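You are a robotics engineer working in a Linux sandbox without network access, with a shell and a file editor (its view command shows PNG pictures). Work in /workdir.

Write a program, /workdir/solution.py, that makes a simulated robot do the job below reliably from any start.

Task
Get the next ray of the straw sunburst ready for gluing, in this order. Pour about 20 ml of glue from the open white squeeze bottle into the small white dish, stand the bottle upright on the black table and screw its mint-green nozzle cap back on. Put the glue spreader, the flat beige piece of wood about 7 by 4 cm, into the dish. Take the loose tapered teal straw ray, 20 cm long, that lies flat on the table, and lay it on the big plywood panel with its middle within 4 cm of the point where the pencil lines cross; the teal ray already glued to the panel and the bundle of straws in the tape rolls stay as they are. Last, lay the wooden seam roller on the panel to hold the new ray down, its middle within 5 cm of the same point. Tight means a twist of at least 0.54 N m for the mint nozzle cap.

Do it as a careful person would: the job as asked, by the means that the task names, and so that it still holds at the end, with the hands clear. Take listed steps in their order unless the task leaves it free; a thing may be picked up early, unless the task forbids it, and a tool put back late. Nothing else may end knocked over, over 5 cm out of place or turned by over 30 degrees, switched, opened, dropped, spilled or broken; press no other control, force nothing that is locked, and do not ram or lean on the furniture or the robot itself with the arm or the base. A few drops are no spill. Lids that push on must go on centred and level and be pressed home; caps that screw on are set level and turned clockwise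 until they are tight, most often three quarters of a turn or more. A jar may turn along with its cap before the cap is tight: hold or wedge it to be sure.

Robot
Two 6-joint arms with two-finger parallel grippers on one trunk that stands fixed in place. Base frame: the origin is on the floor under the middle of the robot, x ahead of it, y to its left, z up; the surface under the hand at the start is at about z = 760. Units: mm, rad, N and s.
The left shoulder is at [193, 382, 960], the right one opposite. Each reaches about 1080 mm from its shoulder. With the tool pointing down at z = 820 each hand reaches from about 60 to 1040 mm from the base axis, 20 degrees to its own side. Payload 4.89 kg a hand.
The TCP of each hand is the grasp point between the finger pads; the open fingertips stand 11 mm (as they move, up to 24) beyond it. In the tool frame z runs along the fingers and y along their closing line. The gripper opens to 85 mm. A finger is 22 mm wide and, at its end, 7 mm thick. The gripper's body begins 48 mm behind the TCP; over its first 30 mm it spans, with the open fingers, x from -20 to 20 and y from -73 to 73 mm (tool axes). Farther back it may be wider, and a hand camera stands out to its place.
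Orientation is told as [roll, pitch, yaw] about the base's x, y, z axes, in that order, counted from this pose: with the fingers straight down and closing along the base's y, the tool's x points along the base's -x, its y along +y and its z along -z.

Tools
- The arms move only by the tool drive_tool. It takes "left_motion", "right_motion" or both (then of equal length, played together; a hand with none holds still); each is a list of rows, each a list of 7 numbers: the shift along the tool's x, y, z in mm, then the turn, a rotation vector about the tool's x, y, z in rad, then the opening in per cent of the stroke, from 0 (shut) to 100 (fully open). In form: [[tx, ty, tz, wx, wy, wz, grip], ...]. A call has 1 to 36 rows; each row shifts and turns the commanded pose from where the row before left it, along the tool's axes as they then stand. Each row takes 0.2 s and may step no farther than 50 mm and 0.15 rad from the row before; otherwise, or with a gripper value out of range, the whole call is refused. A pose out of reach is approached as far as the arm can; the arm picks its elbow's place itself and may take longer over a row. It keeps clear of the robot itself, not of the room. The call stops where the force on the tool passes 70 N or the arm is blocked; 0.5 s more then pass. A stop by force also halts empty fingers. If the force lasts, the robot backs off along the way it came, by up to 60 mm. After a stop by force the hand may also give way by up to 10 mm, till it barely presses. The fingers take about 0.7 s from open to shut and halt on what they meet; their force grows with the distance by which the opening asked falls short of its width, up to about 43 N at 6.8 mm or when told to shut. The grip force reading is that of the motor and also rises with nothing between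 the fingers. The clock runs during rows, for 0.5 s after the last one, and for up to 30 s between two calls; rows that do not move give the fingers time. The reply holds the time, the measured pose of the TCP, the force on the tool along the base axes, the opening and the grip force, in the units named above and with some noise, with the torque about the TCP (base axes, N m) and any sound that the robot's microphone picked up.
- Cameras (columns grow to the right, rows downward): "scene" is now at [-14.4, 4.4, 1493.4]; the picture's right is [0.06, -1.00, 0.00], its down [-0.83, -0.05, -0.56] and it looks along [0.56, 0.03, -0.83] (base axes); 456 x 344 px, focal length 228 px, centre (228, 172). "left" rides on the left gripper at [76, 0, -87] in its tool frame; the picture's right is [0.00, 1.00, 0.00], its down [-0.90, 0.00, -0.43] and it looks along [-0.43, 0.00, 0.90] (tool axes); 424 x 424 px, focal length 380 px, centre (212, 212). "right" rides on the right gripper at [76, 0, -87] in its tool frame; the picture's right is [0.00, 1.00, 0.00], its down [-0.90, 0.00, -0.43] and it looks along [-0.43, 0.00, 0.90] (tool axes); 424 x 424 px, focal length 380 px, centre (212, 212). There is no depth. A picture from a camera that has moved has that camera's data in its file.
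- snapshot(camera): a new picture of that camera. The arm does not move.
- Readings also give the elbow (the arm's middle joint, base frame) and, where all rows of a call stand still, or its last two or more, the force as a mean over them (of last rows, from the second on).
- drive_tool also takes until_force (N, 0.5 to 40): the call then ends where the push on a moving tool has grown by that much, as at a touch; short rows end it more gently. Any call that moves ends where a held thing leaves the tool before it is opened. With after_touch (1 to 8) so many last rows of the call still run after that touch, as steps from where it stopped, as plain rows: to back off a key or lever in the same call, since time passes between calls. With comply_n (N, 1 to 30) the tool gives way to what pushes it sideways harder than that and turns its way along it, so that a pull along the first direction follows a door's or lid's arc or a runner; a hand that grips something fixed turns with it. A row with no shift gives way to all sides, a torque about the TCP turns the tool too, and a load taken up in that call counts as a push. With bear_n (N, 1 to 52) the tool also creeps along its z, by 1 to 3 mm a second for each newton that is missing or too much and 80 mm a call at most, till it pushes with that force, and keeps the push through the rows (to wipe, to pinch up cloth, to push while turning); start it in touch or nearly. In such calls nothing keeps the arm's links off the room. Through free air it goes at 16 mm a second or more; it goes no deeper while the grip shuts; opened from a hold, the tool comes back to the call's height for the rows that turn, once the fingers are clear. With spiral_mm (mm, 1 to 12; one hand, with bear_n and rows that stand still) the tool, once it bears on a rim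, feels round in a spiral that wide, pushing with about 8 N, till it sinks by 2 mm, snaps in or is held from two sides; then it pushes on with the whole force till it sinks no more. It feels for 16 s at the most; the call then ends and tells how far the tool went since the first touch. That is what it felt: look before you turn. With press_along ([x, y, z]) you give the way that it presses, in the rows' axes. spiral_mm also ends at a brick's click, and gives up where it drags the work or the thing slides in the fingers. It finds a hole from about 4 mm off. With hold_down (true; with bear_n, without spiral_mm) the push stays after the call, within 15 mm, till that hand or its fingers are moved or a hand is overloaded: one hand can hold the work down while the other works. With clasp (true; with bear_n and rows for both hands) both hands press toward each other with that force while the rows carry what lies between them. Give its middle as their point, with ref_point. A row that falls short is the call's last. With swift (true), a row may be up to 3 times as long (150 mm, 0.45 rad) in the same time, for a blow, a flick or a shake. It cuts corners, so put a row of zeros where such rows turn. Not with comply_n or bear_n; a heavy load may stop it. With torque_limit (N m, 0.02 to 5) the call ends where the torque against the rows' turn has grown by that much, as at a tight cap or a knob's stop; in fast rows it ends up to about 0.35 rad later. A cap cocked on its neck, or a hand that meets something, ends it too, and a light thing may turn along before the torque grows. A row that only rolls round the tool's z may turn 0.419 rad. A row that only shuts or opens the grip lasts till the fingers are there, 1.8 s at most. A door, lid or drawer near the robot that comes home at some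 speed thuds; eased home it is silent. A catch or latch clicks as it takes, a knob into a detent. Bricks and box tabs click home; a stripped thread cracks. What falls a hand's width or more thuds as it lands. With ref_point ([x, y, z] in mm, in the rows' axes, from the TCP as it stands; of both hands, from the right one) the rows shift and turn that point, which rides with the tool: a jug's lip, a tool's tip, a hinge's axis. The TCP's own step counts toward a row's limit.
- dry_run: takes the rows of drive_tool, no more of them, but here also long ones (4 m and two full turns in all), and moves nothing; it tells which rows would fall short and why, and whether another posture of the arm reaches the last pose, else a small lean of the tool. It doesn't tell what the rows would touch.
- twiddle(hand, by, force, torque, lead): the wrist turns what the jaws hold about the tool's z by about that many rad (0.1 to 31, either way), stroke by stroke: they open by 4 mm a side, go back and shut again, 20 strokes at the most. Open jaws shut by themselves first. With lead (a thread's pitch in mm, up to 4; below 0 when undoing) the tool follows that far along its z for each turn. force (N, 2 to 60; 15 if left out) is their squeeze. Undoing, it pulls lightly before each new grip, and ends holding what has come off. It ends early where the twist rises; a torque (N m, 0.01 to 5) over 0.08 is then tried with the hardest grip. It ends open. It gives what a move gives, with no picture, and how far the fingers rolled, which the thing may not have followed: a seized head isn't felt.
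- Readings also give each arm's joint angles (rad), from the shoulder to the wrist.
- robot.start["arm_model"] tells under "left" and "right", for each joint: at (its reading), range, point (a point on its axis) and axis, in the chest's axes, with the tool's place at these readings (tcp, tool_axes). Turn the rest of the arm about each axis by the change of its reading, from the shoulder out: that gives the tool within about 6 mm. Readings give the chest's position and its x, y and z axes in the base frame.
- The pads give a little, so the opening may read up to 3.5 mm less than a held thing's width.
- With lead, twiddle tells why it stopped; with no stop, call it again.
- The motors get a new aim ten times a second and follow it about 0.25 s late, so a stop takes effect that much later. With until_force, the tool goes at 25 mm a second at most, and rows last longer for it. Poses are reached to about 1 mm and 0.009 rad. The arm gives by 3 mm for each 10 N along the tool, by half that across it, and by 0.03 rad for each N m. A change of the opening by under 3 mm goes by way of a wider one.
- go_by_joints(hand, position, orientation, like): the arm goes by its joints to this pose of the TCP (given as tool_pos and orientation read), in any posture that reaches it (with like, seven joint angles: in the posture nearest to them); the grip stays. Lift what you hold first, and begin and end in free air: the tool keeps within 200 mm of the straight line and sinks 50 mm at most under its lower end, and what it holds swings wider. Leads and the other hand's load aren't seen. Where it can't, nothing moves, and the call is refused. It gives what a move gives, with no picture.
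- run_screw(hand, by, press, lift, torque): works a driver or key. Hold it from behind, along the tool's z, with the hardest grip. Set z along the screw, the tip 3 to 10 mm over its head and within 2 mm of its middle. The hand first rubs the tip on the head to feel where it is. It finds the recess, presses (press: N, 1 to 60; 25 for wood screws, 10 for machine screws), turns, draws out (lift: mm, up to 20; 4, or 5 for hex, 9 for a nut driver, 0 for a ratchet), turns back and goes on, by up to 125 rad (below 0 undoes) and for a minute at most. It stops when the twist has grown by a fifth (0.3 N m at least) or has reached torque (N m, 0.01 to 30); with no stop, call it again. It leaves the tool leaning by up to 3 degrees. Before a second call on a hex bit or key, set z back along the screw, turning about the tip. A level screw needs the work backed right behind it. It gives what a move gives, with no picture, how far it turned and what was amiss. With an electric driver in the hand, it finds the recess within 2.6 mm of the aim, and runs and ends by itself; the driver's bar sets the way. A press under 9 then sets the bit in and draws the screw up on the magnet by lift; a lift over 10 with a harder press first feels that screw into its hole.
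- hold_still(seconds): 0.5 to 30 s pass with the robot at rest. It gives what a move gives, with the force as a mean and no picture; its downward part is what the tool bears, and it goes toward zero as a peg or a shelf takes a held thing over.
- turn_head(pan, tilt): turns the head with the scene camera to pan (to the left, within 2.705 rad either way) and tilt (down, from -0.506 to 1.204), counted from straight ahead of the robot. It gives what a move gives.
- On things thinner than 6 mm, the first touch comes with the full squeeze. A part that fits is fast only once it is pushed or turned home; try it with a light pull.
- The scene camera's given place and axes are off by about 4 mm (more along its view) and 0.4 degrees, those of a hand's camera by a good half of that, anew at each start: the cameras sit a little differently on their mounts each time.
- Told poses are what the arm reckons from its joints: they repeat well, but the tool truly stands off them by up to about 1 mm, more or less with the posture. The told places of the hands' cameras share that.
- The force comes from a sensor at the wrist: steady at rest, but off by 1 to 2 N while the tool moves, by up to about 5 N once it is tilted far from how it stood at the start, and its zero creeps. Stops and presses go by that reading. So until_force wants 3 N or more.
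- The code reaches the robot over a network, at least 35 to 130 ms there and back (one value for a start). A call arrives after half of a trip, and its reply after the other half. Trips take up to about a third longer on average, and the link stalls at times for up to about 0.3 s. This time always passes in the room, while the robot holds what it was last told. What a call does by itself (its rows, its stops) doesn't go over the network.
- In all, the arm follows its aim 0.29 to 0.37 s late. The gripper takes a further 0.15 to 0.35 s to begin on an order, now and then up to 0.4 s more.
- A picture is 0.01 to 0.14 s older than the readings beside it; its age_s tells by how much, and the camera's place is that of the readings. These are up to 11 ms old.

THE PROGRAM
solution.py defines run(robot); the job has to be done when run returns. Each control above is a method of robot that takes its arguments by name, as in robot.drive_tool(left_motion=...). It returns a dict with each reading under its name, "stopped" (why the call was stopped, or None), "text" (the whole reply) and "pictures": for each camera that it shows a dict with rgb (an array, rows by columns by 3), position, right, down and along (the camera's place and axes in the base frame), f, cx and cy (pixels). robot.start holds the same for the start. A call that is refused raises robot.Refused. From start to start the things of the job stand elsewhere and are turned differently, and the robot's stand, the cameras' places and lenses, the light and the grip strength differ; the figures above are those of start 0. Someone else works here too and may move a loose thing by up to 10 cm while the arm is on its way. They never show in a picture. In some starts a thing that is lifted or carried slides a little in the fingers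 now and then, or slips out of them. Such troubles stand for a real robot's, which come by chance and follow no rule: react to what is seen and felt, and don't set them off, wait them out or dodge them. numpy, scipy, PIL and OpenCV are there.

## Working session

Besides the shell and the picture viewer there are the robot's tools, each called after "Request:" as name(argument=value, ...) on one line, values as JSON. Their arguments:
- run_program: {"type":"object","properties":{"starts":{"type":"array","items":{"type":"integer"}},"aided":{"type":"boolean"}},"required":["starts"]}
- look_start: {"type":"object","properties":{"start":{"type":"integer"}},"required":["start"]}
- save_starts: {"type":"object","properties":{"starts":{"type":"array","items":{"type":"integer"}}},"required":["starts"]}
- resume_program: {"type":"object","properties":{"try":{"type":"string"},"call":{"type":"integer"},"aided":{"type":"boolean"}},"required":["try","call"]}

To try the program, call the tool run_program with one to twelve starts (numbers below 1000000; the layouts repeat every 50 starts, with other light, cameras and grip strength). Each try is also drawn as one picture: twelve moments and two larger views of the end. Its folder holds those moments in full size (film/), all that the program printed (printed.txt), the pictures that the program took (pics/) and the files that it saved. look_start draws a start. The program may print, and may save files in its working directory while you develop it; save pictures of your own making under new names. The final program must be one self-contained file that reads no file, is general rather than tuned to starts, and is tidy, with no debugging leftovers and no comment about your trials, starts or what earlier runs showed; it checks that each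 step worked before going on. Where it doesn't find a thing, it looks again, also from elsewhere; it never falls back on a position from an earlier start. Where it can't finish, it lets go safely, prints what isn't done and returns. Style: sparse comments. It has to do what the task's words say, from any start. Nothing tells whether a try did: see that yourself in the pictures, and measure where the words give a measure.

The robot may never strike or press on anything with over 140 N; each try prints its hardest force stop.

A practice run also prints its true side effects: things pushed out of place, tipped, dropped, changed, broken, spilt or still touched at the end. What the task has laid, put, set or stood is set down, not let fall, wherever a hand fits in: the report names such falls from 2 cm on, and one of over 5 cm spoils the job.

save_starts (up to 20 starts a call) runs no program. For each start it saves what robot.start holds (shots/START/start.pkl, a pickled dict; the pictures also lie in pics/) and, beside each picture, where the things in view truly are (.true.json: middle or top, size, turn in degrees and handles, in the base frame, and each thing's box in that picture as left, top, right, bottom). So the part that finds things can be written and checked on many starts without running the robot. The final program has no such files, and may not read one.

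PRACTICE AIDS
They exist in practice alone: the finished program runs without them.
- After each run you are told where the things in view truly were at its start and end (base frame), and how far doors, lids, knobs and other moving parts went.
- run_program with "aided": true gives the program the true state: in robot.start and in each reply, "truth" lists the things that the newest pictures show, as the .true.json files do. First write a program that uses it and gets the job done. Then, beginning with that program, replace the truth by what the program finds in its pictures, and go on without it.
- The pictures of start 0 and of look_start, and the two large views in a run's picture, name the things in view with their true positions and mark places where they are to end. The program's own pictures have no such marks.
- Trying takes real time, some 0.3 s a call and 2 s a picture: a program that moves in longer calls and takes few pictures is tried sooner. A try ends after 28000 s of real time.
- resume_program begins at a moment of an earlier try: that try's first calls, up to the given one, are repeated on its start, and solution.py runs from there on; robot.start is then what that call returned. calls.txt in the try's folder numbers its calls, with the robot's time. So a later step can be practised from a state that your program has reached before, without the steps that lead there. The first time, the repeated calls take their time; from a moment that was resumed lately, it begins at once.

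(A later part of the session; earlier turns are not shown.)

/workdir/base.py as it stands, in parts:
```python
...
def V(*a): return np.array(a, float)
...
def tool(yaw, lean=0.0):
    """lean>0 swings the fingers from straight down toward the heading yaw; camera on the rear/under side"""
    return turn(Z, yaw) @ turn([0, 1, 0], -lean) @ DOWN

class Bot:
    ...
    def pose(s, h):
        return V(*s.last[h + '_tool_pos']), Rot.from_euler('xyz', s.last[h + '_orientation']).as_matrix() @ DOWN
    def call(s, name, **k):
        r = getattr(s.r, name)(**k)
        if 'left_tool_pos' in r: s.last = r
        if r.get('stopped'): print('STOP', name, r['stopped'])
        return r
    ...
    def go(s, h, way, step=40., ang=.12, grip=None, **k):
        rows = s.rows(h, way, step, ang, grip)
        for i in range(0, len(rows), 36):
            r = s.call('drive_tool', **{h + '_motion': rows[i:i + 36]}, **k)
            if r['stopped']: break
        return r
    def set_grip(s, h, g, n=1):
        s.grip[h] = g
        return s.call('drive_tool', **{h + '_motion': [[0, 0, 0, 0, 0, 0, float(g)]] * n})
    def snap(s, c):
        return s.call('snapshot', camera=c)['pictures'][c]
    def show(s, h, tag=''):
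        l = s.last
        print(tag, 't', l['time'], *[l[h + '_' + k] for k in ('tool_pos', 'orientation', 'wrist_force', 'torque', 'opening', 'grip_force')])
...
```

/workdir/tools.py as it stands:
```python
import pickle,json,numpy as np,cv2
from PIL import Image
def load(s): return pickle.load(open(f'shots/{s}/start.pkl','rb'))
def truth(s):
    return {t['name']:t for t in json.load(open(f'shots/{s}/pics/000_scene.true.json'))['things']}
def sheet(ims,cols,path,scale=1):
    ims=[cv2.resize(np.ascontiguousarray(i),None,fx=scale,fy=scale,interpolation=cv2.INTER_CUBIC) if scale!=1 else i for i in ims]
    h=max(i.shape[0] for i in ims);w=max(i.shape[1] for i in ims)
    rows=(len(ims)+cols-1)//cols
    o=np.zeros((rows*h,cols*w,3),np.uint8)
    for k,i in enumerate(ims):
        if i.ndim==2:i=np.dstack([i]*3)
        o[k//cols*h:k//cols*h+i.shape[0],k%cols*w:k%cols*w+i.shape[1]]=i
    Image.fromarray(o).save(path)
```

Request:
run_program(starts=[0], aided=true)

```text
start 0: the program ran to its end; ended at 43 s after 27 calls; force stops 0; side effects: none; picture: runs/004_start0/film.png
truly, at the start (base frame, mm): white glue bottle middle [491.0, 637.0, 833.0], turned 23.0 degrees; white glue dish middle [720.0, 650.0, 774.0], turned 90.0 degrees; black work table top [760.0, 250.0, 760.0], turned 90.0 degrees; veneer glue spreader middle [835.0, 563.0, 762.0], turned 73.0 degrees; cut teal ray middle [600.0, -80.0, 760.0], its own corners [[700.0, -84.0, 760.0], [500.0, -71.0, 760.0], [500.0, -80.0, 760.0], [700.0, -85.0, 760.0]], 100% lying open; pencilled plywood panel middle [699.0, 249.0, 765.0], turned 135.0 degrees; wooden seam roller middle [780.0, 59.0, 773.0], turned 135.0 degrees; veneer slip middle [584.0, 34.0, 760.0], turned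 92.0 degrees; press platen middle [585.0, 985.0, 858.0], slid to 0.0 (shut 0.0, open 58.0); seam roller wheel middle [738.0, 8.0, 775.0], turned to -1.4 degrees (shut 0.0, open 360.0); small hammer middle [604.0, -205.0, 771.0], turned 28.0 degrees
truly, at the end (base frame, mm): white glue bottle middle [491.0, 637.0, 833.0], turned 23.0 degrees; white glue dish middle [720.0, 650.0, 774.0], turned 90.0 degrees; black work table top [760.0, 250.0, 760.0], turned 90.0 degrees; veneer glue spreader middle [835.0, 563.0, 762.0], turned 73.0 degrees; cut teal ray middle [600.0, -80.0, 760.0], its own corners [[700.0, -84.0, 760.0], [500.0, -71.0, 760.0], [500.0, -80.0, 760.0], [700.0, -85.0, 760.0]], 100% lying open; pencilled plywood panel middle [699.0, 249.0, 765.0], turned 135.0 degrees; wooden seam roller middle [780.0, 59.0, 773.0], turned 135.0 degrees; seam roller wheel middle [738.0, 8.0, 775.0], turned to -1.4 degrees (shut 0.0, open 360.0); masking tape roll middle [850.0, -60.0, 886.0], turned 70.0 degrees; masking tape roll middle [851.0, -58.0, 850.0], turned -30.0 degrees; long teal straw middle [877.0, -50.0, 884.0], its own corners [[823.0, -42.0, 760.0], [944.0, -67.0, 1001.0], [944.0, -59.0, 1001.0], [823.0, -34.0, 761.0]], 82% lying open; long teal straw middle [884.0, -63.0, 892.0], its own corners [[814.0, -51.0, 760.0], [972.0, -87.0, 1011.0], [974.0, -79.0, 1011.0], [816.0, -43.0, 760.0]], 93% lying open; masking tape roll middle [849.0, -62.0, 814.0], turned -130.0 degrees; long teal straw middle [875.0, -82.0, 889.0], its own corners [[814.0, -70.0, 761.0], [949.0, -109.0, 1008.0], [952.0, -101.0, 1008.0], [817.0, -62.0, 760.0]], 91% lying open; long teal straw middle [891.0, -75.0, 896.0], its own corners [[813.0, -60.0, 760.0], [997.0, -107.0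, 1009.0], [1000.0, -99.0, 1009.0], [815.0, -52.0, 760.0]], 100% lying open; masking tape roll middle [850.0, -60.0, 778.0], turned 130.0 degrees
truly, parts that move: press platen slides from 0 (shut) to 58 (open) mm: 0 at the start, 0 to 0 on the way, 0 at the end; seam roller wheel turns from 0 (shut) to 360 (open) degrees: -1.4 at the start, -1.4 to -1.4 on the way, -1.4 at the end
', 'centre': [570.0, 725.0, 764.0], 'size': [181.0, 21.0, 8.0], 'yaw': 6.0, 'tilt': 0, 'foot_top_z': [760.0, 768.0]}, {'name': 'veneer slip', 'centre': [584.0, 34.0, 760.0], 'size': [9.0, 32.0, 1.0], 'yaw': 92.0, 'tilt': 0, 'foot_top_z': [760.0, 761.0]}, {'name': 'straw sliver', 'centre': [654.0, 489.0, 787.0], 'corners': [[632.0, 518.0, 817.0], [674.0, 456.0, 760.0], [677.0, 458.0, 760.0], [635.0, 520.0, 817.0]], 'top_z': 817.0, 'own_corners': [[674.0, 456.0, 760.0], [632.0, 518.0, 817.0], [635.0, 520.0, 817.0], [677.0, 458.0, 760.0]], 'lies_open': 1.0}, {'name': 'masking tape roll', 'centre': [656.0, 489.0, 778.0], 'size': [105.0, 105.0, 36.0], 'yaw': 160.0, 'tilt': 0, 'foot_top_z': [760.0, 796.0]}, {'name': 'straw sliver', 'centre': [675.0, 496.0, 761.0], 'corners': [[664.0, 518.0, 760.0], [681.0, 472.0, 760.0], [687.0, 474.0, 760.0], [669.0, 520.0, 760.0]], 'top_z': 762.0, 'own_corners': [[687.0, 474.0, 760.0], [669.0, 520.0, 760.0], [664.0, 518.0, 760.0], [681.0, 472.0, 760.0]], 'lies_open': 1.0}, {'name': 'seam roller wheel', 'centre': [738.0, 8.0, 775.0], 'moves': 'turns', 'axis': [-0.71, 0.71, 0.0], 'pivot': [738.0, 8.0, 775.0], 'now': -1.4, 'shut_open': [0.0, 360.0]}, {'name': 'small hammer', 'centre': [604.0, -205.0, 771.0], 'size': [187.0, 86.0, 24.0], 'yaw': 28.0, 'tilt': 1, 'foot_top_z': [757.0, 784.0]}], 'pictures': {}}
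[522. 637. 995.] t 6.7 [522.1, 636.6, 994.9] [-0.002, 0.435, 0.002] [0.0, -0.1, 0.4] [-0.01, -0.03, -0.04] 85.1 0.1
[491. 502. 969.] t 11.0 [490.4, 502.8, 968.3] [0.002, -0.501, 1.568] [-0.9, 1.7, 0.3] [-0.22, -0.05, -0.06] 85.1 0.2
[510. 416. 867.] t 13.4 [509.3, 416.3, 867.1] [0.005, -0.501, 1.567] [-1.2, 1.9, 0.3] [-0.25, -0.09, -0.08] 85.1 0.0
[541. 470. 879.] t 18.9 [541.4, 470.7, 879.2] [0.0, 0.44, 0.002] [0.0, 0.1, 0.4] [-0.01, -0.02, -0.01] 85.1 0.1
[751. 650. 889.] t 22.5 [750.4, 650.0, 889.7] [0.0, 0.44, 0.002] [-0.3, 0.0, 0.1] [-0.01, -0.04, -0.03] 85.1 0.1
[866. 563. 871.] t 24.6 [799.8, 610.9, 1000.0] [0.005, 0.433, 0.0] [0.0, 0.5, 0.3] [-0.08, 0.01, -0.01] 85.1 0.1
[731. 250. 908.] t 30.2 [730.4, 250.2, 908.2] [0.004, 0.438, 0.002] [0.1, -0.2, 0.4] [0.01, -0.02, -0.03] 85.1 0.1
[630. -80. 929.] t 35.4 [630.8, -79.9, 929.0] [0.0, 0.441, 0.003] [-0.2, 0.6, 0.3] [-0.08, -0.08, 0.05] 85.1 0.0
[546. -80. 799.] t 38.7 [545.7, -80.2, 799.4] [0.002, -0.002, -0.005] [-0.7, 0.4, 0.9] [-0.07, -0.11, 0.02] 85.1 0.1
[734.  50. 918.] t 42.5 [734.3, 51.1, 917.2] [-0.002, 0.0, 0.003] [-0.1, 0.6, 0.2] [-0.1, -0.04, 0.0] 85.1 0.1
```

```bash
cd /workdir; ls runs/004_start0 runs/004_start0/*/ | head -70; cut -c1-900 runs/004_start0/printed.txt | grep -v "^\[" | head -90; head -30 runs/004_start0/calls.txt | cut -c1-200
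```

```text
runs/004_start0:
calls.txt
film
film.png
pics
printed.txt
solution.py

runs/004_start0/film/:
00_0s.png
01_7s.png
02_13s.png
03_13s.png
04_19s.png
05_25s.png
06_30s.png
07_35s.png
08_43s.png
09_43s.png
10_43s.png
11_43s.png

runs/004_start0/pics/:
000_left.json
000_left.png
000_right.json
000_right.png
000_scene.json
000_scene.png
002_left.json
002_left.png
007_left.json
007_left.png
009_left.json
009_left.png
012_left.json
012_left.png
015_left.json
015_left.png
017_left.json
017_left.png
020_left.json
020_left.png
024_left.json
024_left.png
028_right.json
028_right.png
030_right.json
030_right.png
033_right.json
033_right.png
034_scene.json
034_scene.png
time: 1.9
left_tool_pos: [450.1, 599.9, 1100.4]
left_orientation: [0.002, 0.003, 0.0]
left_wrist_force: [-0.4, 0.6, -0.1]
left_torque: [-0.1, -0.05, 0.02]
left_opening: 85.1
left_grip_force: 0.0
left_joint angles: [-0.747, -0.194, 0.0, 1.854, 1.658, 1.574, -0.747]
left_elbow: [5.1, 358.8, 1377.1]
right_tool_pos: [474.4, 6.0, 1130.1]
right_orientation: [0.0, 0.0, 0.0]
right_wrist_force: [0.2, 0.3, -0.1]
right_torque: [-0.03, 0.02, 0.0]
right_opening: 85.1
right_grip_force: 0.1
right_joint angles: [0.572, 0.206, 0.0, 1.374, 1.58, 1.571, 0.572]
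right_elbow: [129.1, -367.2, 1376.0]
left joints allow a turn about the tool's z of: [2.269, -3.665]
chest position: [0.1, -0.0, 960.0]
chest axes: [[1.0, -0.0001, 0.0], [0.0001, 1.0, 0.0], [0.0, 0.0, 1.0]]
head pan, tilt: [0.061, 0.977]
{'stopped': None, 'time': 1.9, 'left_tool_pos': [450.1, 599.9, 1100.4], 'left_orientation': [0.002, 0.003, 0.0], 'left_wrist_force': [-0.4, 0.6, -0.1], 'left_torque': [-0.1, -0.05, 0.02], 'left_opening': 85.1, 'left_grip_force': 0.0, 'left_joint angles': [-0.747, -0.194, 0.0, 1.854, 1.658, 1.574, -0.747], 'left_elbow': [5.1, 358.8, 1377.1], 'right_tool_pos': [474.4, 6.0, 1130.1], 'right_orientation': [0.0, 0.0, 0.0], 'right_wrist_force': [0.2, 0.3, -0.1], 'right_torque': [-0.03, 0.02, 0.0], 'right_opening': 85.1, 'right_grip_force': 0.1, 'right_joint angles': [0.572, 0.206, 0.0, 1.374, 1.58, 1.571, 0.572], 'right_elbow': [129.1, -367.2, 1376.0], "left joints allow a turn about the tool's z of": [2.269, -3.665], 'chest position': [0.1, -0.0, 960.0], 'chest axes': [[1.0, -0.0001, 0.0], [0.0001, 1.0, 0.0], [0.0, 0.0, 1.0]], 'head pan, tilt': [0.061, 0.977]}
dict_keys([])
taken dict_keys(['stopped', 'text', 'taken', 'truth', 'pictures'])
time: 4.7
left_tool_pos: [449.9, 600.0, 1100.4]
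left_orientation: [0.0, 0.0, 0.0]
left_wrist_force: [-0.2, 0.2, 0.1]
left_mean force: [-0.18, 0.47, -0.14]
left_torque: [-0.05, -0.02, 0.01]
left_opening: 85.1
left_grip_force: 0.1
left_joint angles: [-0.749, -0.195, 0.0, 1.854, 1.66, 1.571, -0.749]
left_elbow: [3.9, 359.1, 1377.0]
right_tool_pos: [474.4, 6.1, 1130.2]
right_orientation: [0.0, 0.0, 0.0]
right_wrist_force: [-0.1, 0.4, -0.2]
right_mean force: [-0.06, 0.43, -0.14]
right_torque: [-0.06, -0.02, -0.01]
right_opening: 85.1
right_grip_force: 0.1
right_joint angles: [0.572, 0.206, 0.0, 1.374, 1.58, 1.571, 0.572]
right_elbow: [129.1, -367.2, 1376.0]
chest position: [0.1, -0.0, 960.0]
chest axes: [[1.0, 0.0, 0.0], [0.0, 1.0, 0.0], [0.0, 0.0, 1.0]]
head pan, tilt: [0.061, 0.977]
{'stopped': None, 'text': 'left hand would fall short: row 1 (row 1: joint 3 at its end (1 is at the shoulder); short by 476.0 mm and 0.0 rad; no clear posture reaches the last pose from here)', 'left hand would fall short': 'row 1 (row 1: joint 3 at its end (1 is at the shoulder); short by 476.0 mm and 0.0 rad; no clear posture reaches the last pose from here)', 'truth': [{'name': 'white glue bottle', 'centre': [491.0, 637.0, 833.0], 'size': [71.0, 71.0, 146.0], 'yaw': 23.0, 'tilt': 0, 'foot_top_z': [760.0, 906.0]}, {'name': 'white glue dish', 'centre': [720.0, 650.0, 774.0], 'size': [94.0, 92.0, 27.0], 'yaw': 90.0, 'tilt': 0, 'foot_top_z': [760.0, 787.0]}, {'name': 'black work table', 'top': [760.0, 250.0, 760.0], 'size': [1800.0, 580.0], 'yaw': 90.0}, {'name': 'veneer glue spreader', 'centre': [835.0, 563.0, 762.0], 'size': [68.0, 32.0, 4.0], 'yaw': 73.0, 'tilt': 0, 'foot_top_z': [760
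1 1.9 s drive_tool
2 2.0 s snapshot
3 4.7 s hold_still
4 4.7 s dry_run
5 6.7 s drive_tool
6 6.8 s snapshot
7 11.0 s drive_tool
8 11.1 s snapshot
9 13.4 s drive_tool
10 13.5 s snapshot
11 18.9 s drive_tool
12 19.0 s snapshot
13 22.5 s drive_tool
14 22.6 s snapshot
15 24.6 s drive_tool
16 24.7 s snapshot
17 26.7 s drive_tool
18 30.2 s drive_tool
19 30.3 s snapshot
20 32.8 s drive_tool
21 35.4 s drive_tool
22 35.5 s snapshot
23 38.7 s drive_tool
24 38.8 s snapshot
25 42.5 s drive_tool
26 42.6 s snapshot
27 42.7 s snapshot
```

```bash
cd /workdir; cat >> tools.py <<'E'
import glob,os
def rp(run,name):
    f=glob.glob(f'runs/{run}*/pics/{name}*.png')[0]
    d=json.load(open(f[:-4]+'.json'));d={k:(np.array(v,float) if isinstance(v,list) else v) for k,v in d.items()}
    d['rgb']=np.array(Image.open(f).convert('RGB'));return d
def pics(run,cam=''):
    return [os.path.basename(f)[:-4] for f in sorted(glob.glob(f'runs/{run}*/pics/*{cam}.png'))]
E
python3 -c "
from tools import *
sheet([rp('004',n)['rgb'] for n in ['007','009','012','015','017','020']],3,'tmp/a.png',1.5)
sheet([rp('004',n)['rgb'] for n in ['002','024','028','030','033','034']],3,'tmp/b.png',1.4)
"
```

```text
(no output)
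```

View /workdir/tmp/a.png

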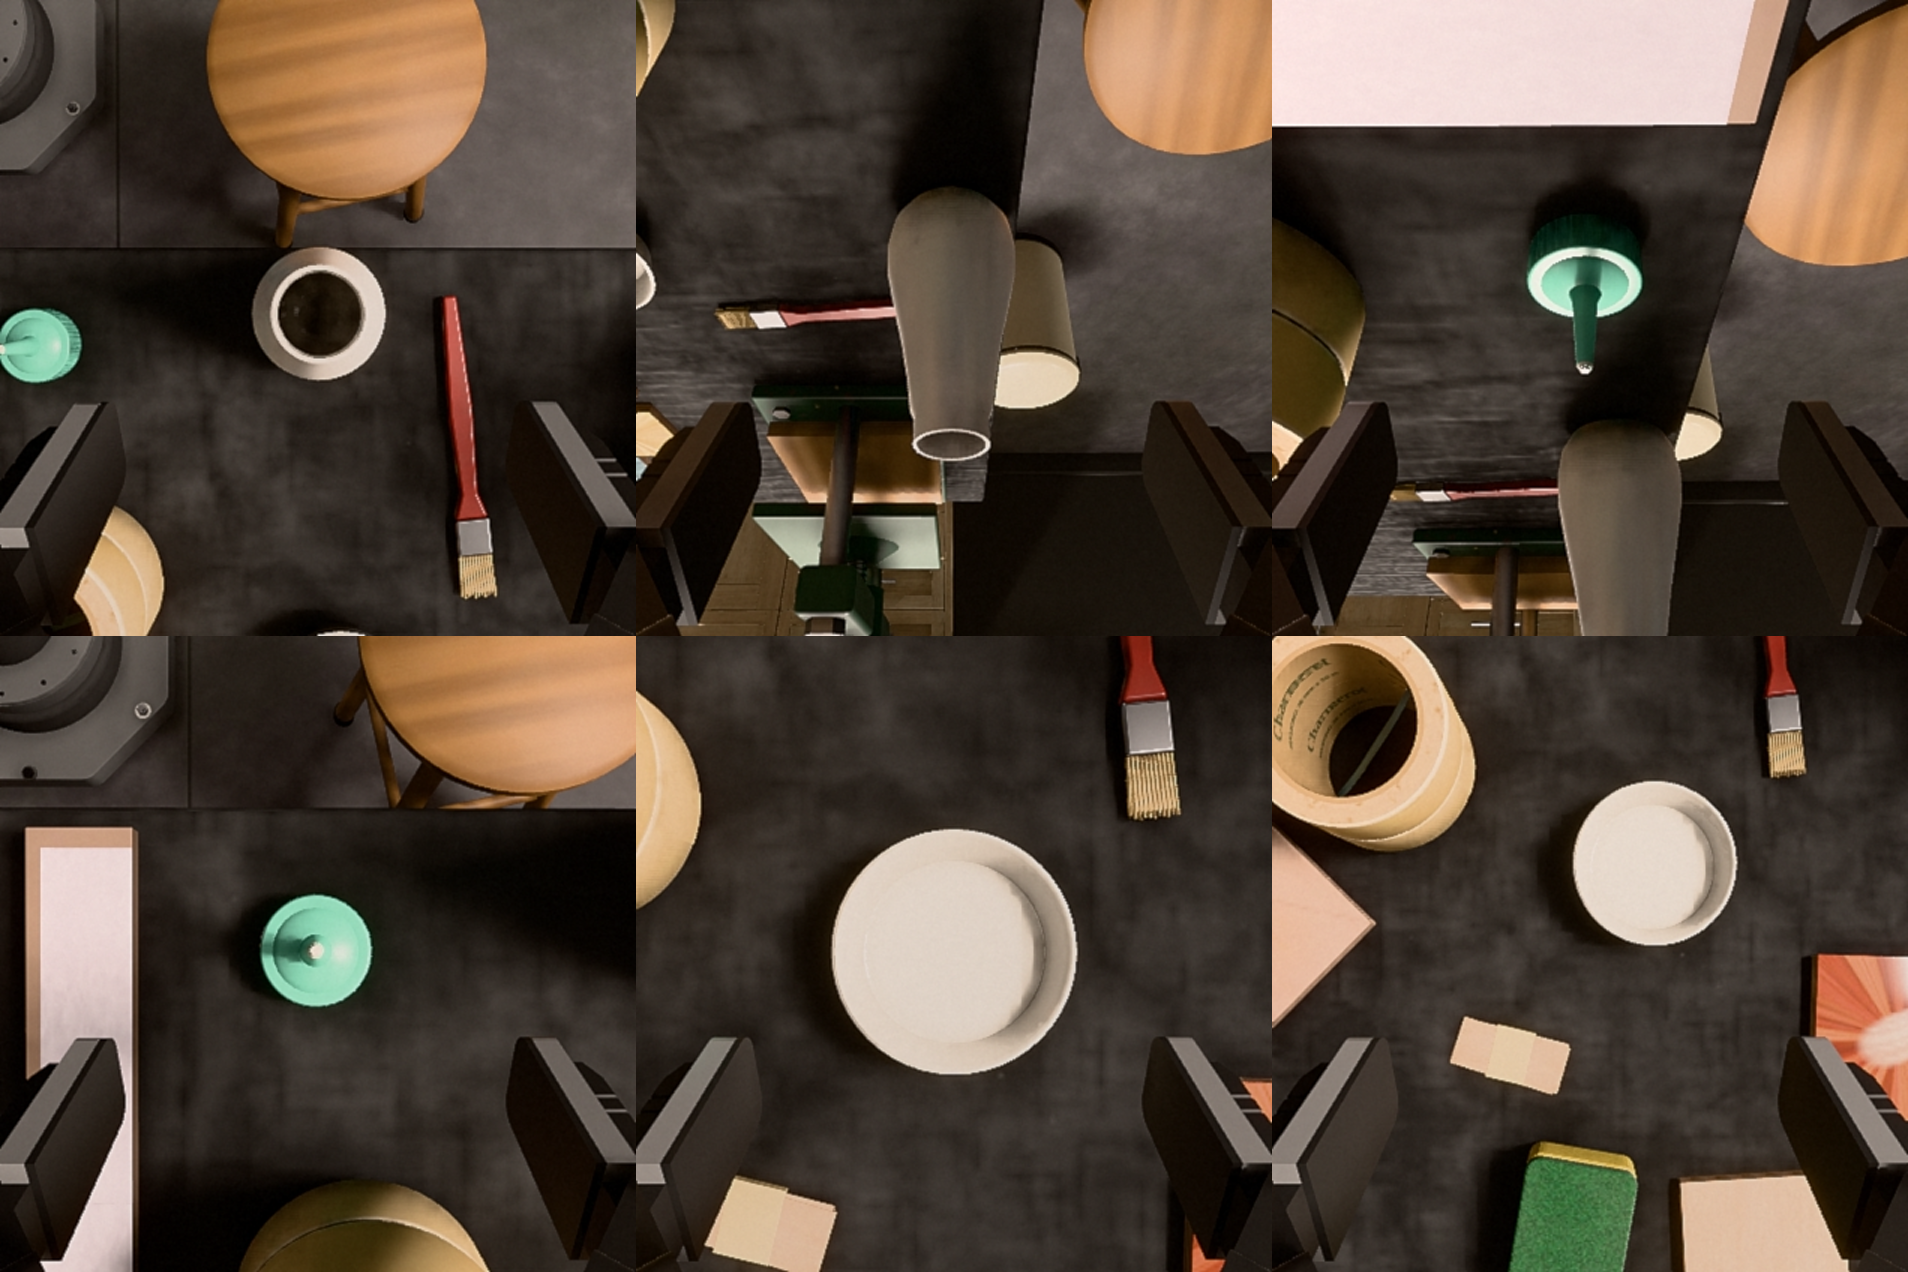

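View /workdir/tmp/b.png

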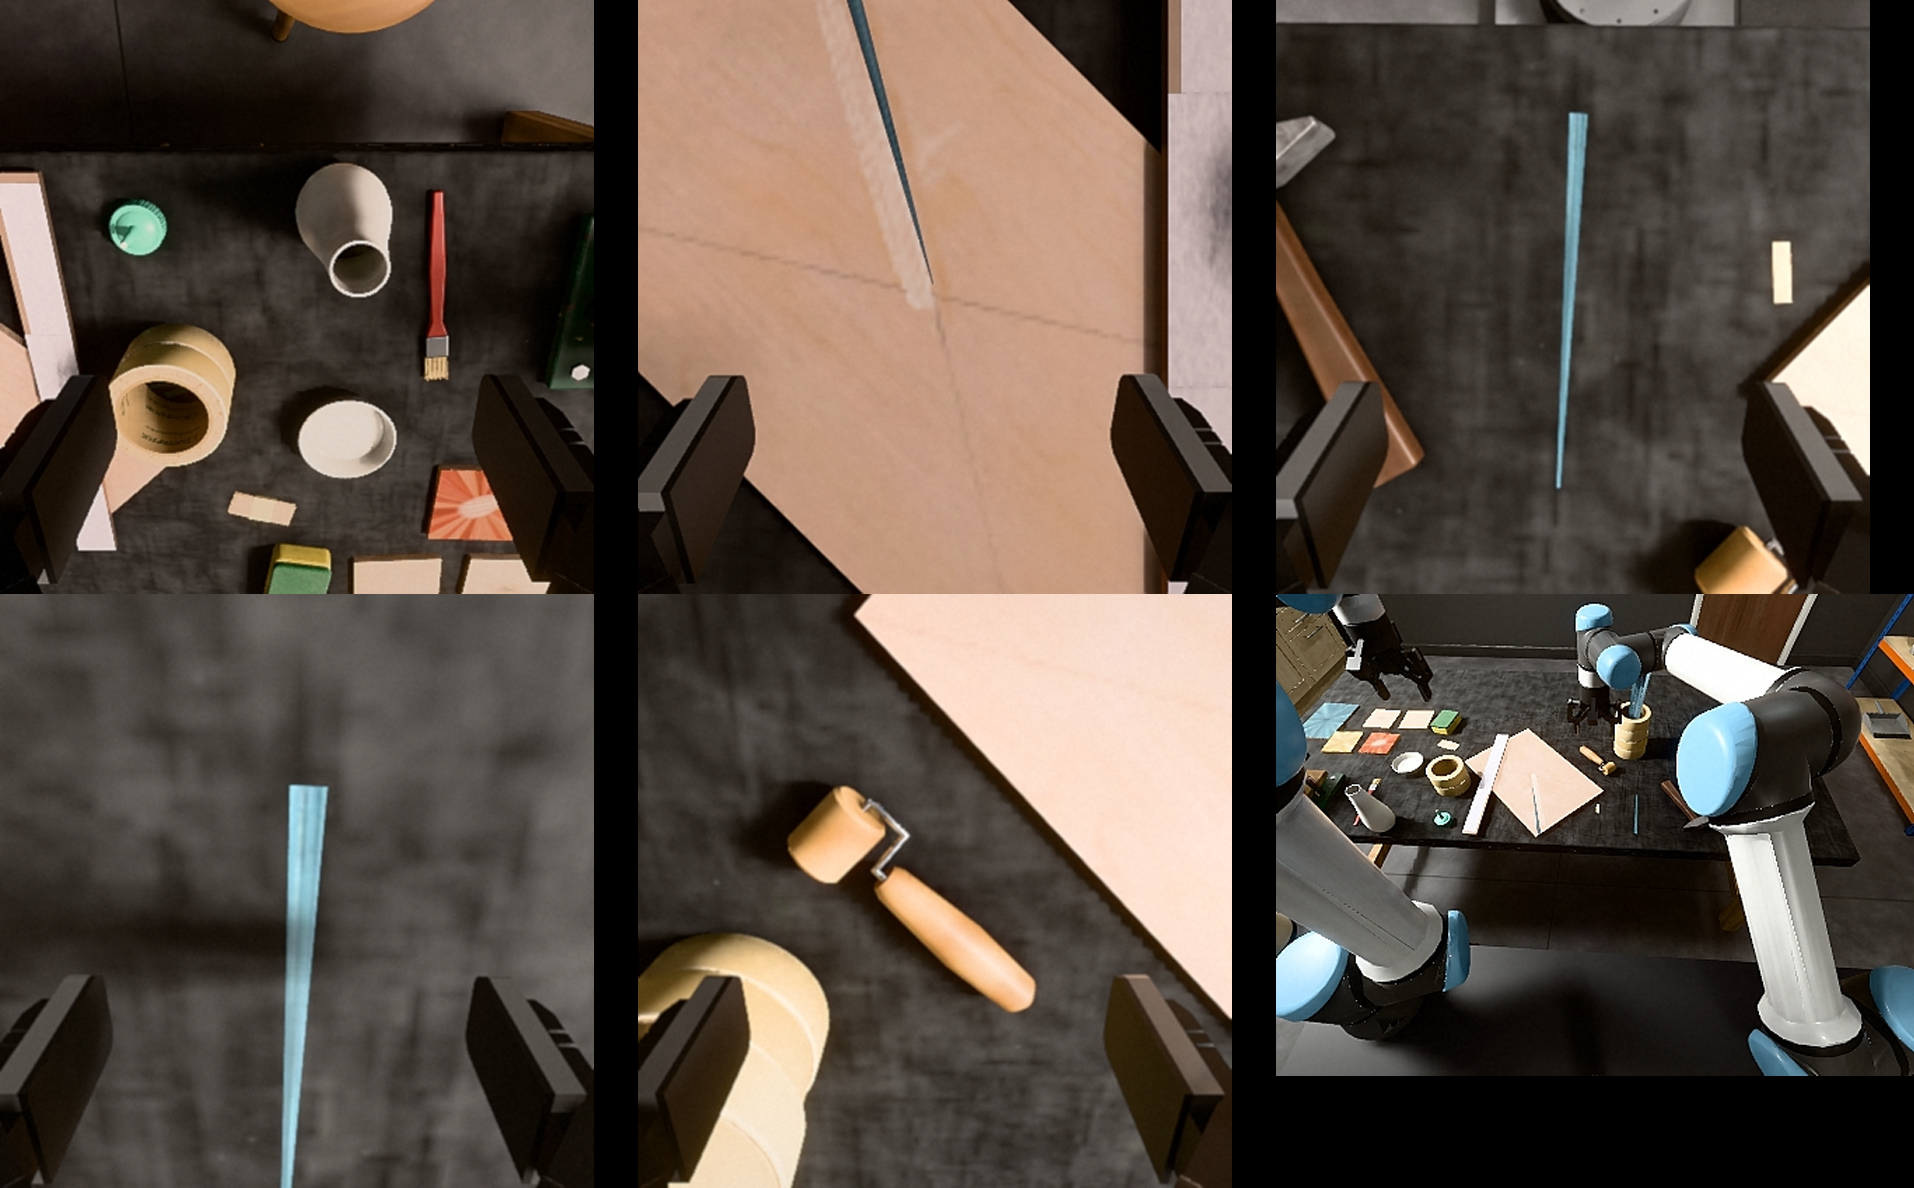

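```bash
cd /workdir; cat >> tools.py <<'E'
def proj(p,X):
    d=np.asarray(X,float)-p['position'];z=d@p['along']
    return np.stack([p['cx']+p['f']*(d@p['right'])/z,p['cy']+p['f']*(d@p['down'])/z],-1)
def unproj(p,u,v,z):
    d=p['along']+np.multiply.outer((np.asarray(u)-p['cx'])/p['f'],p['right'])+np.multiply.outer((np.asarray(v)-p['cy'])/p['f'],p['down'])
    return p['position']+d*((z-p['position'][2])/d[...,2])[...,None]
E
cat > t.py <<'E'
from tools import *
prof=[(0,33),(5,35.5),(20,35.5),(35,34),(50,32),(70,28.5),(90,25),(110,21.5),(128,18),(132,17),(146,17)]
ims=[]
for n,box in (('009',(130,110,290,330)),('002',(170,100,330,320)),('007',(130,110,290,330))):
    p=rp('004',n);S=4
    im=cv2.resize((255*(p['rgb']/255.)**.6).astype(np.uint8),None,fx=S,fy=S,interpolation=cv2.INTER_CUBIC)
    a=np.linspace(0,2*np.pi,40)
    for z,r in prof:
        uv=proj(p,np.c_[491+r*np.cos(a),637+r*np.sin(a),760+z+0*a])
        for u,v in uv: cv2.circle(im,(int(u*S),int(v*S)),1,(255,0,0),-1)
    ims.append(im[box[1]*S:box[3]*S,box[0]*S:box[2]*S])
sheet(ims,3,'tmp/a.png')
E
python3 t.py
```

```text
(no output)
```

View /workdir/tmp/a.png

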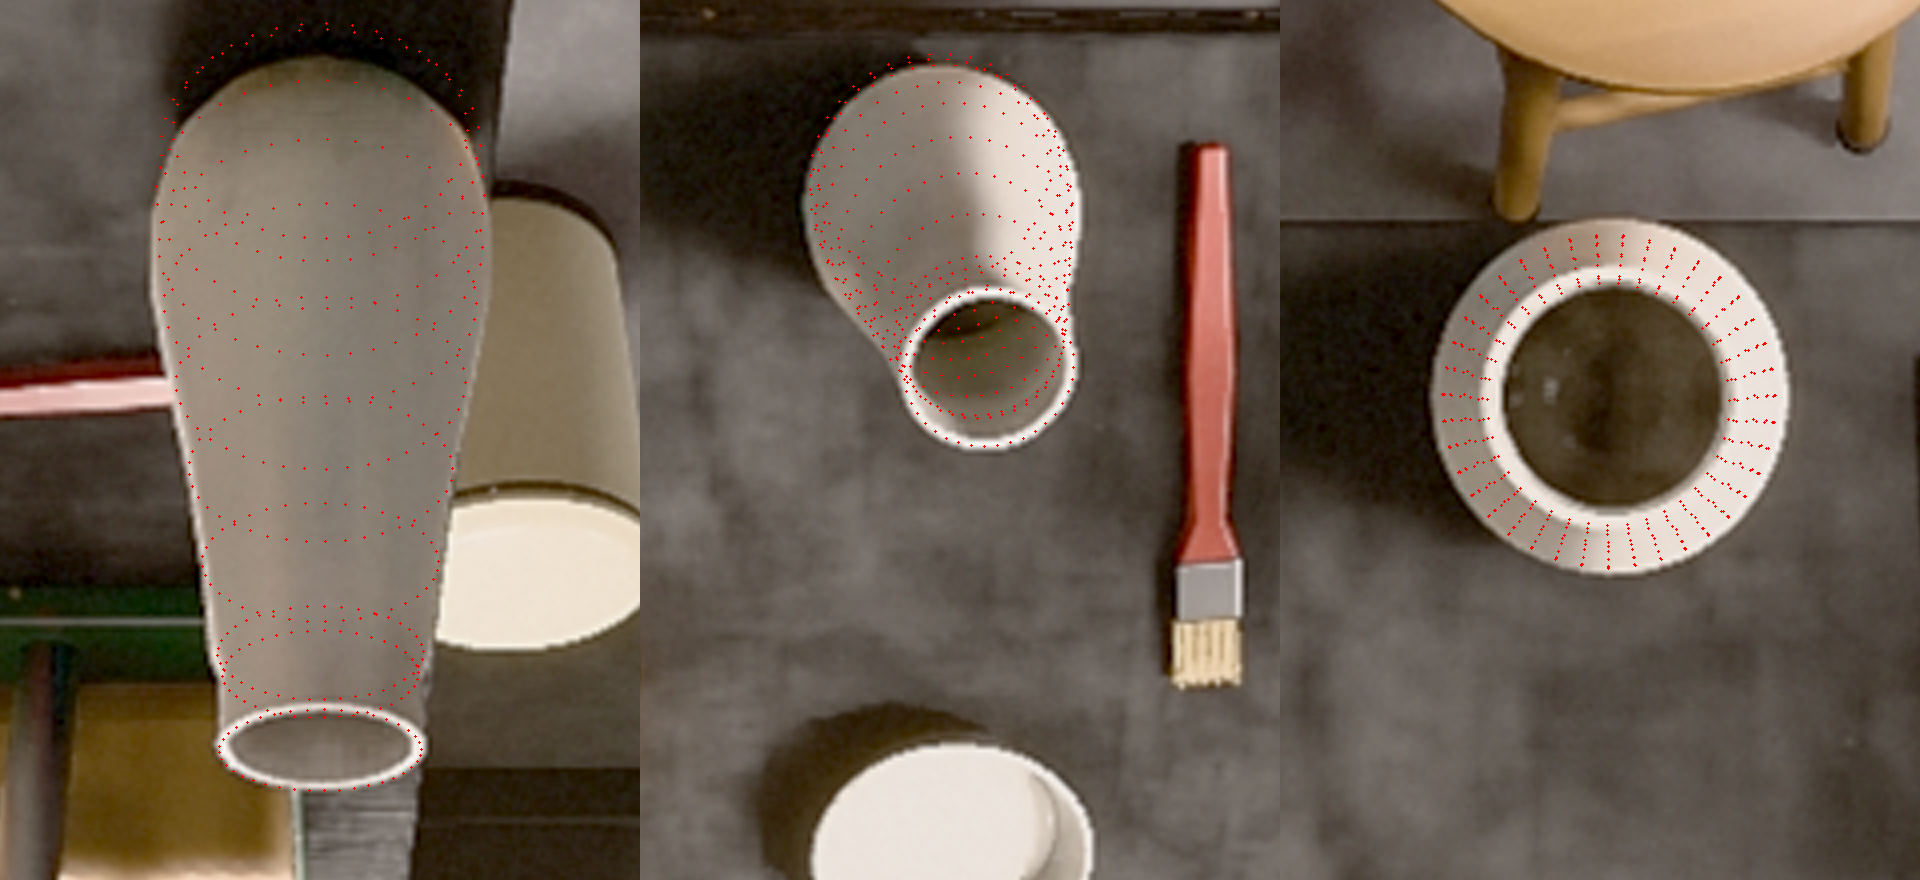

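```bash
cd /workdir
cat > e2.py <<'E'
def tr(r, name):
    return [t for t in r['truth'] if t['name'] == name]
def run(robot):
    b = Bot(robot)
    for i in range(40):
        r = b.call('hold_still', seconds=2 if i < 30 else 10); print(r['time'], r['left_mean force'], r['left_torque'], r['right_mean force'])
    b.go('right', [((570, -78, 830), tool(0))], grip=25)
    b.snap('right')
    b.go('right', [((570, -78, 795), tool(0))]); b.show('right')
    r = b.go('right', [((570, -78, 770), tool(0))], step=3, until_force=4); b.show('right'); print(r['text'][:300])
    b.snap('right')
    for g in (18, 12, 8, 4, 0):
        b.set_grip('right', g, 2); b.show('right'); b.snap('right'); print(tr(b.r.snapshot(camera='scene'), 'cut teal ray') if g == 0 else '')
    p, R = b.pose('right')
    r = b.go('right', [(p + V(0, 0, 40), R)], step=10); b.show('right'); b.snap('right'); print(tr(r, 'cut teal ray'))
E
cat base.py e2.py > solution.py
```

```text
(no output)
```

Request:
run_program(starts=[0], aided=true)

```text
start 0: the program ran to its end; ended at 201 s after 58 calls; force stops 0; side effects: ray is still touched; picture: runs/005_start0/film.png
truly, at the start (base frame, mm): white glue bottle middle [491.0, 637.0, 833.0], turned 23.0 degrees; white glue dish middle [720.0, 650.0, 774.0], turned 90.0 degrees; black work table top [760.0, 250.0, 760.0], turned 90.0 degrees; veneer glue spreader middle [835.0, 563.0, 762.0], turned 73.0 degrees; cut teal ray middle [600.0, -80.0, 760.0], its own corners [[700.0, -84.0, 760.0], [500.0, -71.0, 760.0], [500.0, -80.0, 760.0], [700.0, -85.0, 760.0]], 100% lying open; pencilled plywood panel middle [699.0, 249.0, 765.0], turned 135.0 degrees; wooden seam roller middle [780.0, 59.0, 773.0], turned 135.0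 degrees; veneer slip middle [584.0, 34.0, 760.0], turned 92.0 degrees; press platen middle [585.0, 985.0, 858.0], slid to 0.0 (shut 0.0, open 58.0); seam roller wheel middle [738.0, 8.0, 775.0], turned to -1.4 degrees (shut 0.0, open 360.0); small hammer middle [604.0, -205.0, 771.0], turned 28.0 degrees
truly, at the end (base frame, mm): white glue bottle middle [491.0, 637.0, 833.0], turned 23.0 degrees; white glue dish middle [720.0, 650.0, 774.0], turned 90.0 degrees; black work table top [760.0, 250.0, 760.0], turned 90.0 degrees; veneer glue spreader middle [835.0, 563.0, 762.0], turned 73.0 degrees; cut teal ray middle [600.0, -75.0, 797.0], its own corners [[698.0, -63.0, 790.0], [501.0, -80.0, 795.0], [502.0, -89.0, 794.0], [698.0, -65.0, 789.0]], 100% lying open; pencilled plywood panel middle [699.0, 249.0, 765.0], turned 135.0 degrees; wooden seam roller middle [780.0, 59.0, 773.0], turned 135.0 degrees; small hammer middle [604.0, -205.0, 771.0], turned 28.0 degrees; seam roller wheel middle [738.0, 8.0, 775.0], turned to -1.4 degrees (shut 0.0, open 360.0); masking tape roll middle [849.0, -62.0, 814.0], turned -130.0 degrees; masking tape roll middle [851.0, -58.0, 850.0], turned -30.0 degrees; masking tape roll middle [850.0, -60.0, 778.0], turned 130.0 degrees; masking tape roll middle [850.0, -60.0, 886.0], turned 70.0 degrees; long teal straw middle [875.0, -82.0, 889.0], its own corners [[814.0, -70.0, 761.0], [949.0, -109.0, 1008.0], [952.0, -101.0, 1008.0], [817.0, -62.0, 760.0]], 91% lying open; long teal straw middle [877.0, -50.0, 884.0], its own corners [[823.0, -42.0, 760.0], [944.0, -67.0, 1001.0], [944.0, -59.0, 1001.0], [823.0, -34.0, 761.0]], 82% lying open; long teal straw middle [884.0, -63.0, 892.0], its own corners [[814.0, -51.0, 760.0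], [972.0, -87.0, 1011.0], [974.0, -79.0, 1011.0], [816.0, -43.0, 760.0]], 93% lying open
truly, parts that move: press platen slides from 0 (shut) to 58 (open) mm: 0 at the start, 0 to 0 on the way, 0 at the end; seam roller wheel turns from 0 (shut) to 360 (open) degrees: -1.4 at the start, -1.4 to -1.4 on the way, -1.4 at the end
-0.84, 0.43, -0.06]
99.1 [0.28, 0.06, -0.18] [-0.02, 0.03, 0.02] [-0.55, 0.28, 0.01]
109.7 [0.36, 0.32, -0.03] [-0.07, 0.05, 0.03] [-0.66, 0.34, -0.19]
120.3 [0.25, 0.43, -0.3] [-0.09, 0.05, 0.03] [-0.77, 0.66, -0.35]
130.9 [0.15, 0.52, 0.02] [-0.08, 0.07, 0.03] [-0.76, 1.13, -0.14]
141.5 [0.11, 0.34, 0.01] [-0.06, 0.0, 0.02] [-0.42, 1.36, 0.3]
152.1 [0.06, 0.33, 0.01] [-0.08, 0.04, 0.02] [-0.56, 1.14, -0.14]
162.7 [0.22, 0.27, 0.01] [-0.02, 0.01, 0.01] [-0.78, 0.97, -0.57]
173.3 [-0.03, 0.32, 0.05] [-0.04, -0.05, 0.03] [-1.11, 0.98, -0.16]
183.8 [-0.14, 0.25, 0.16] [-0.05, -0.03, 0.03] [-0.88, 0.83, -0.22]
 t 187.5 [570.3, -78.3, 795.1] [-0.002, 0.002, 0.0] [-0.4, 0.9, 0.5] [-0.13, -0.06, -0.01] 21.1 0.0
STOP drive_tool stopped in row 6 (right hand): the force on the tool changed by as much as was asked; the commanded pose now lies on the row's line, as far along as the tool got
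 t 189.3 [570.6, -78.3, 784.1] [-0.002, 0.002, 0.0] [-0.6, -0.1, 0.4] [-0.01, -0.09, 0.0] 21.1 0.1
time: 189.3
left_tool_pos: [300.6, 774.6, 1122.9]
left_orientation: [0.0, 0.0, 0.0]
left_wrist_force: [0.2, 0.0, 0.0]
left_torque: [0.0, 0.02, 0.02]
left_opening: 85.1
left_grip_force: 0.0
left_joint angles: [-1.293, -0.201, 0.0, 1.801, 1.6, 1.571, -1.293]
left_elbow: [42.9, 337.0, 1376.0]
right_too
 t 191.0 [570.6, -78.3, 784.3] [0.0, -0.005, 0.0] [-0.9, 0.5, 0.6] [-0.07, -0.12, 0.0] 15.2 0.0

 t 193.1 [570.6, -78.2, 784.4] [0.0, -0.005, 0.0] [-0.9, 0.6, -0.4] [-0.09, -0.12, -0.01] 9.9 0.0

 t 195.1 [570.6, -78.3, 784.3] [0.0, -0.005, 0.0] [-0.8, 0.4, -0.5] [-0.05, -0.12, -0.01] 6.8 0.0

 t 197.2 [570.7, -78.3, 784.4] [0.0, -0.005, 0.0] [-1.0, 0.4, -0.3] [-0.06, -0.14, -0.01] 3.5 0.7

 t 198.8 [570.6, -78.2, 784.5] [0.0, -0.005, 0.0] [-1.1, 0.8, 0.0] [-0.11, -0.18, -0.01] 1.1 42.9
[{'name': 'cut teal ray', 'centre': [600.0, -76.0, 761.0], 'corners': [[500.0, -78.0, 760.0], [501.0, -87.0, 760.0], [699.0, -69.0, 760.0], [699.0, -68.0, 760.0]], 'top_z': 764.0, 'own_corners': [[699.0, -68.0, 760.0], [500.0, -78.0, 760.0], [501.0, -87.0, 760.0], [699.0, -69.0, 760.0]], 'lies_open': 1.0}]
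 t 200.6 [570.2, -78.4, 823.7] [0.0, -0.005, 0.0] [-1.4, 1.0, -1.1] [-0.15, -0.21, -0.02] 1.1 42.9
[{'name': 'cut teal ray', 'centre': [600.0, -75.0, 797.0], 'corners': [[501.0, -80.0, 795.0], [502.0, -89.0, 794.0], [698.0, -65.0, 790.0], [698.0, -64.0, 791.0]], 'top_z': 803.0, 'own_corners': [[698.0, -64.0, 791.0], [501.0, -80.0, 795.0], [502.0, -89.0, 794.0], [698.0, -65.0, 790.0]], 'lies_open': 1.0}]
```

```bash
cd /workdir; head -32 runs/005_start0/printed.txt | tr -d ',[]'; python3 -c "
from tools import *
n=pics('005','right')[1:];print(n)
sheet([rp('005',k)['rgb'][170:424,100:330] for k in n],4,'tmp/a.png',2)
"
```

```text
2.6 -0.12 -0.07 -0.11 0.03 -0.04 0.0 0.25 0.01 0.04
5.2 -0.01 -0.04 -0.06 0.0 0.02 0.0 0.2 0.22 -0.03
7.8 -0.05 0.03 -0.16 0.0 0.0 0.0 0.12 0.26 -0.38
10.3 0.02 0.06 -0.03 -0.03 -0.02 0.01 0.03 0.33 -0.41
12.9 -0.06 0.08 0.06 -0.01 -0.01 0.01 0.05 0.33 -0.78
15.6 -0.04 0.13 -0.03 -0.01 0.01 0.01 -0.26 0.53 -0.92
18.2 0.02 0.26 0.02 -0.05 0.01 0.01 -0.55 0.71 -1.01
20.8 0.06 0.28 -0.05 -0.03 -0.02 0.02 -0.58 0.61 -0.96
23.4 -0.07 0.1 -0.09 -0.02 -0.02 0.01 -0.65 0.44 -1.05
26.0 -0.02 0.14 -0.06 -0.06 -0.02 0.01 -0.67 0.51 -1.01
28.6 0.0 0.29 0.08 -0.05 0.0 0.01 -0.96 0.39 -0.66
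31.2 0.0 0.37 0.13 -0.08 -0.02 0.02 -1.06 0.6 -0.91
33.9 -0.13 0.3 0.05 -0.04 -0.03 0.02 -1.24 0.7 -0.72
36.5 0.13 0.4 0.05 -0.08 0.01 0.02 -1.31 0.78 -0.64
39.1 0.14 0.29 0.08 -0.05 0.01 0.02 -1.53 1.14 -0.55
41.7 0.29 0.25 0.01 -0.06 0.02 0.02 -1.75 1.0 -0.35
44.3 0.29 0.31 0.17 -0.07 -0.02 0.01 -1.57 0.85 -0.18
46.9 0.17 0.35 0.12 -0.08 0.0 0.02 -1.68 0.88 -0.16
49.5 0.09 0.4 0.18 -0.08 -0.02 0.01 -1.48 0.82 -0.02
52.0 -0.01 0.42 0.29 -0.09 0.0 0.02 -1.34 0.8 0.21
54.6 -0.06 0.43 0.27 -0.1 -0.06 0.01 -1.12 0.85 -0.05
57.2 -0.14 0.35 0.24 -0.06 -0.04 0.02 -1.13 0.89 0.09
59.8 -0.02 0.3 0.16 -0.05 0.0 0.01 -1.14 0.65 0.2
62.4 0.21 0.24 0.02 -0.04 0.05 0.02 -1.01 0.76 0.43
65.0 0.18 0.17 0.14 -0.03 0.01 0.01 -0.84 0.59 0.37
67.6 0.2 0.11 0.23 -0.04 0.05 0.02 -0.71 0.81 0.19
70.2 0.12 0.14 0.22 -0.05 0.0 0.02 -0.66 0.95 0.02
72.8 0.0 0.03 0.25 -0.01 0.01 0.02 -0.65 1.01 -0.09
75.3 0.04 -0.08 0.03 0.0 -0.01 0.02 -0.98 0.76 -0.19
77.9 0.12 0.03 0.02 -0.04 0.02 0.02 -1.01 0.89 -0.26
88.5 0.04 0.03 -0.02 0.0 -0.02 0.03 -0.84 0.43 -0.06
99.1 0.28 0.06 -0.18 -0.02 0.03 0.02 -0.55 0.28 0.01
['067_right', '070_right', '072_right', '074_right', '077_right', '079_right', '081_right', '084_right']
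```

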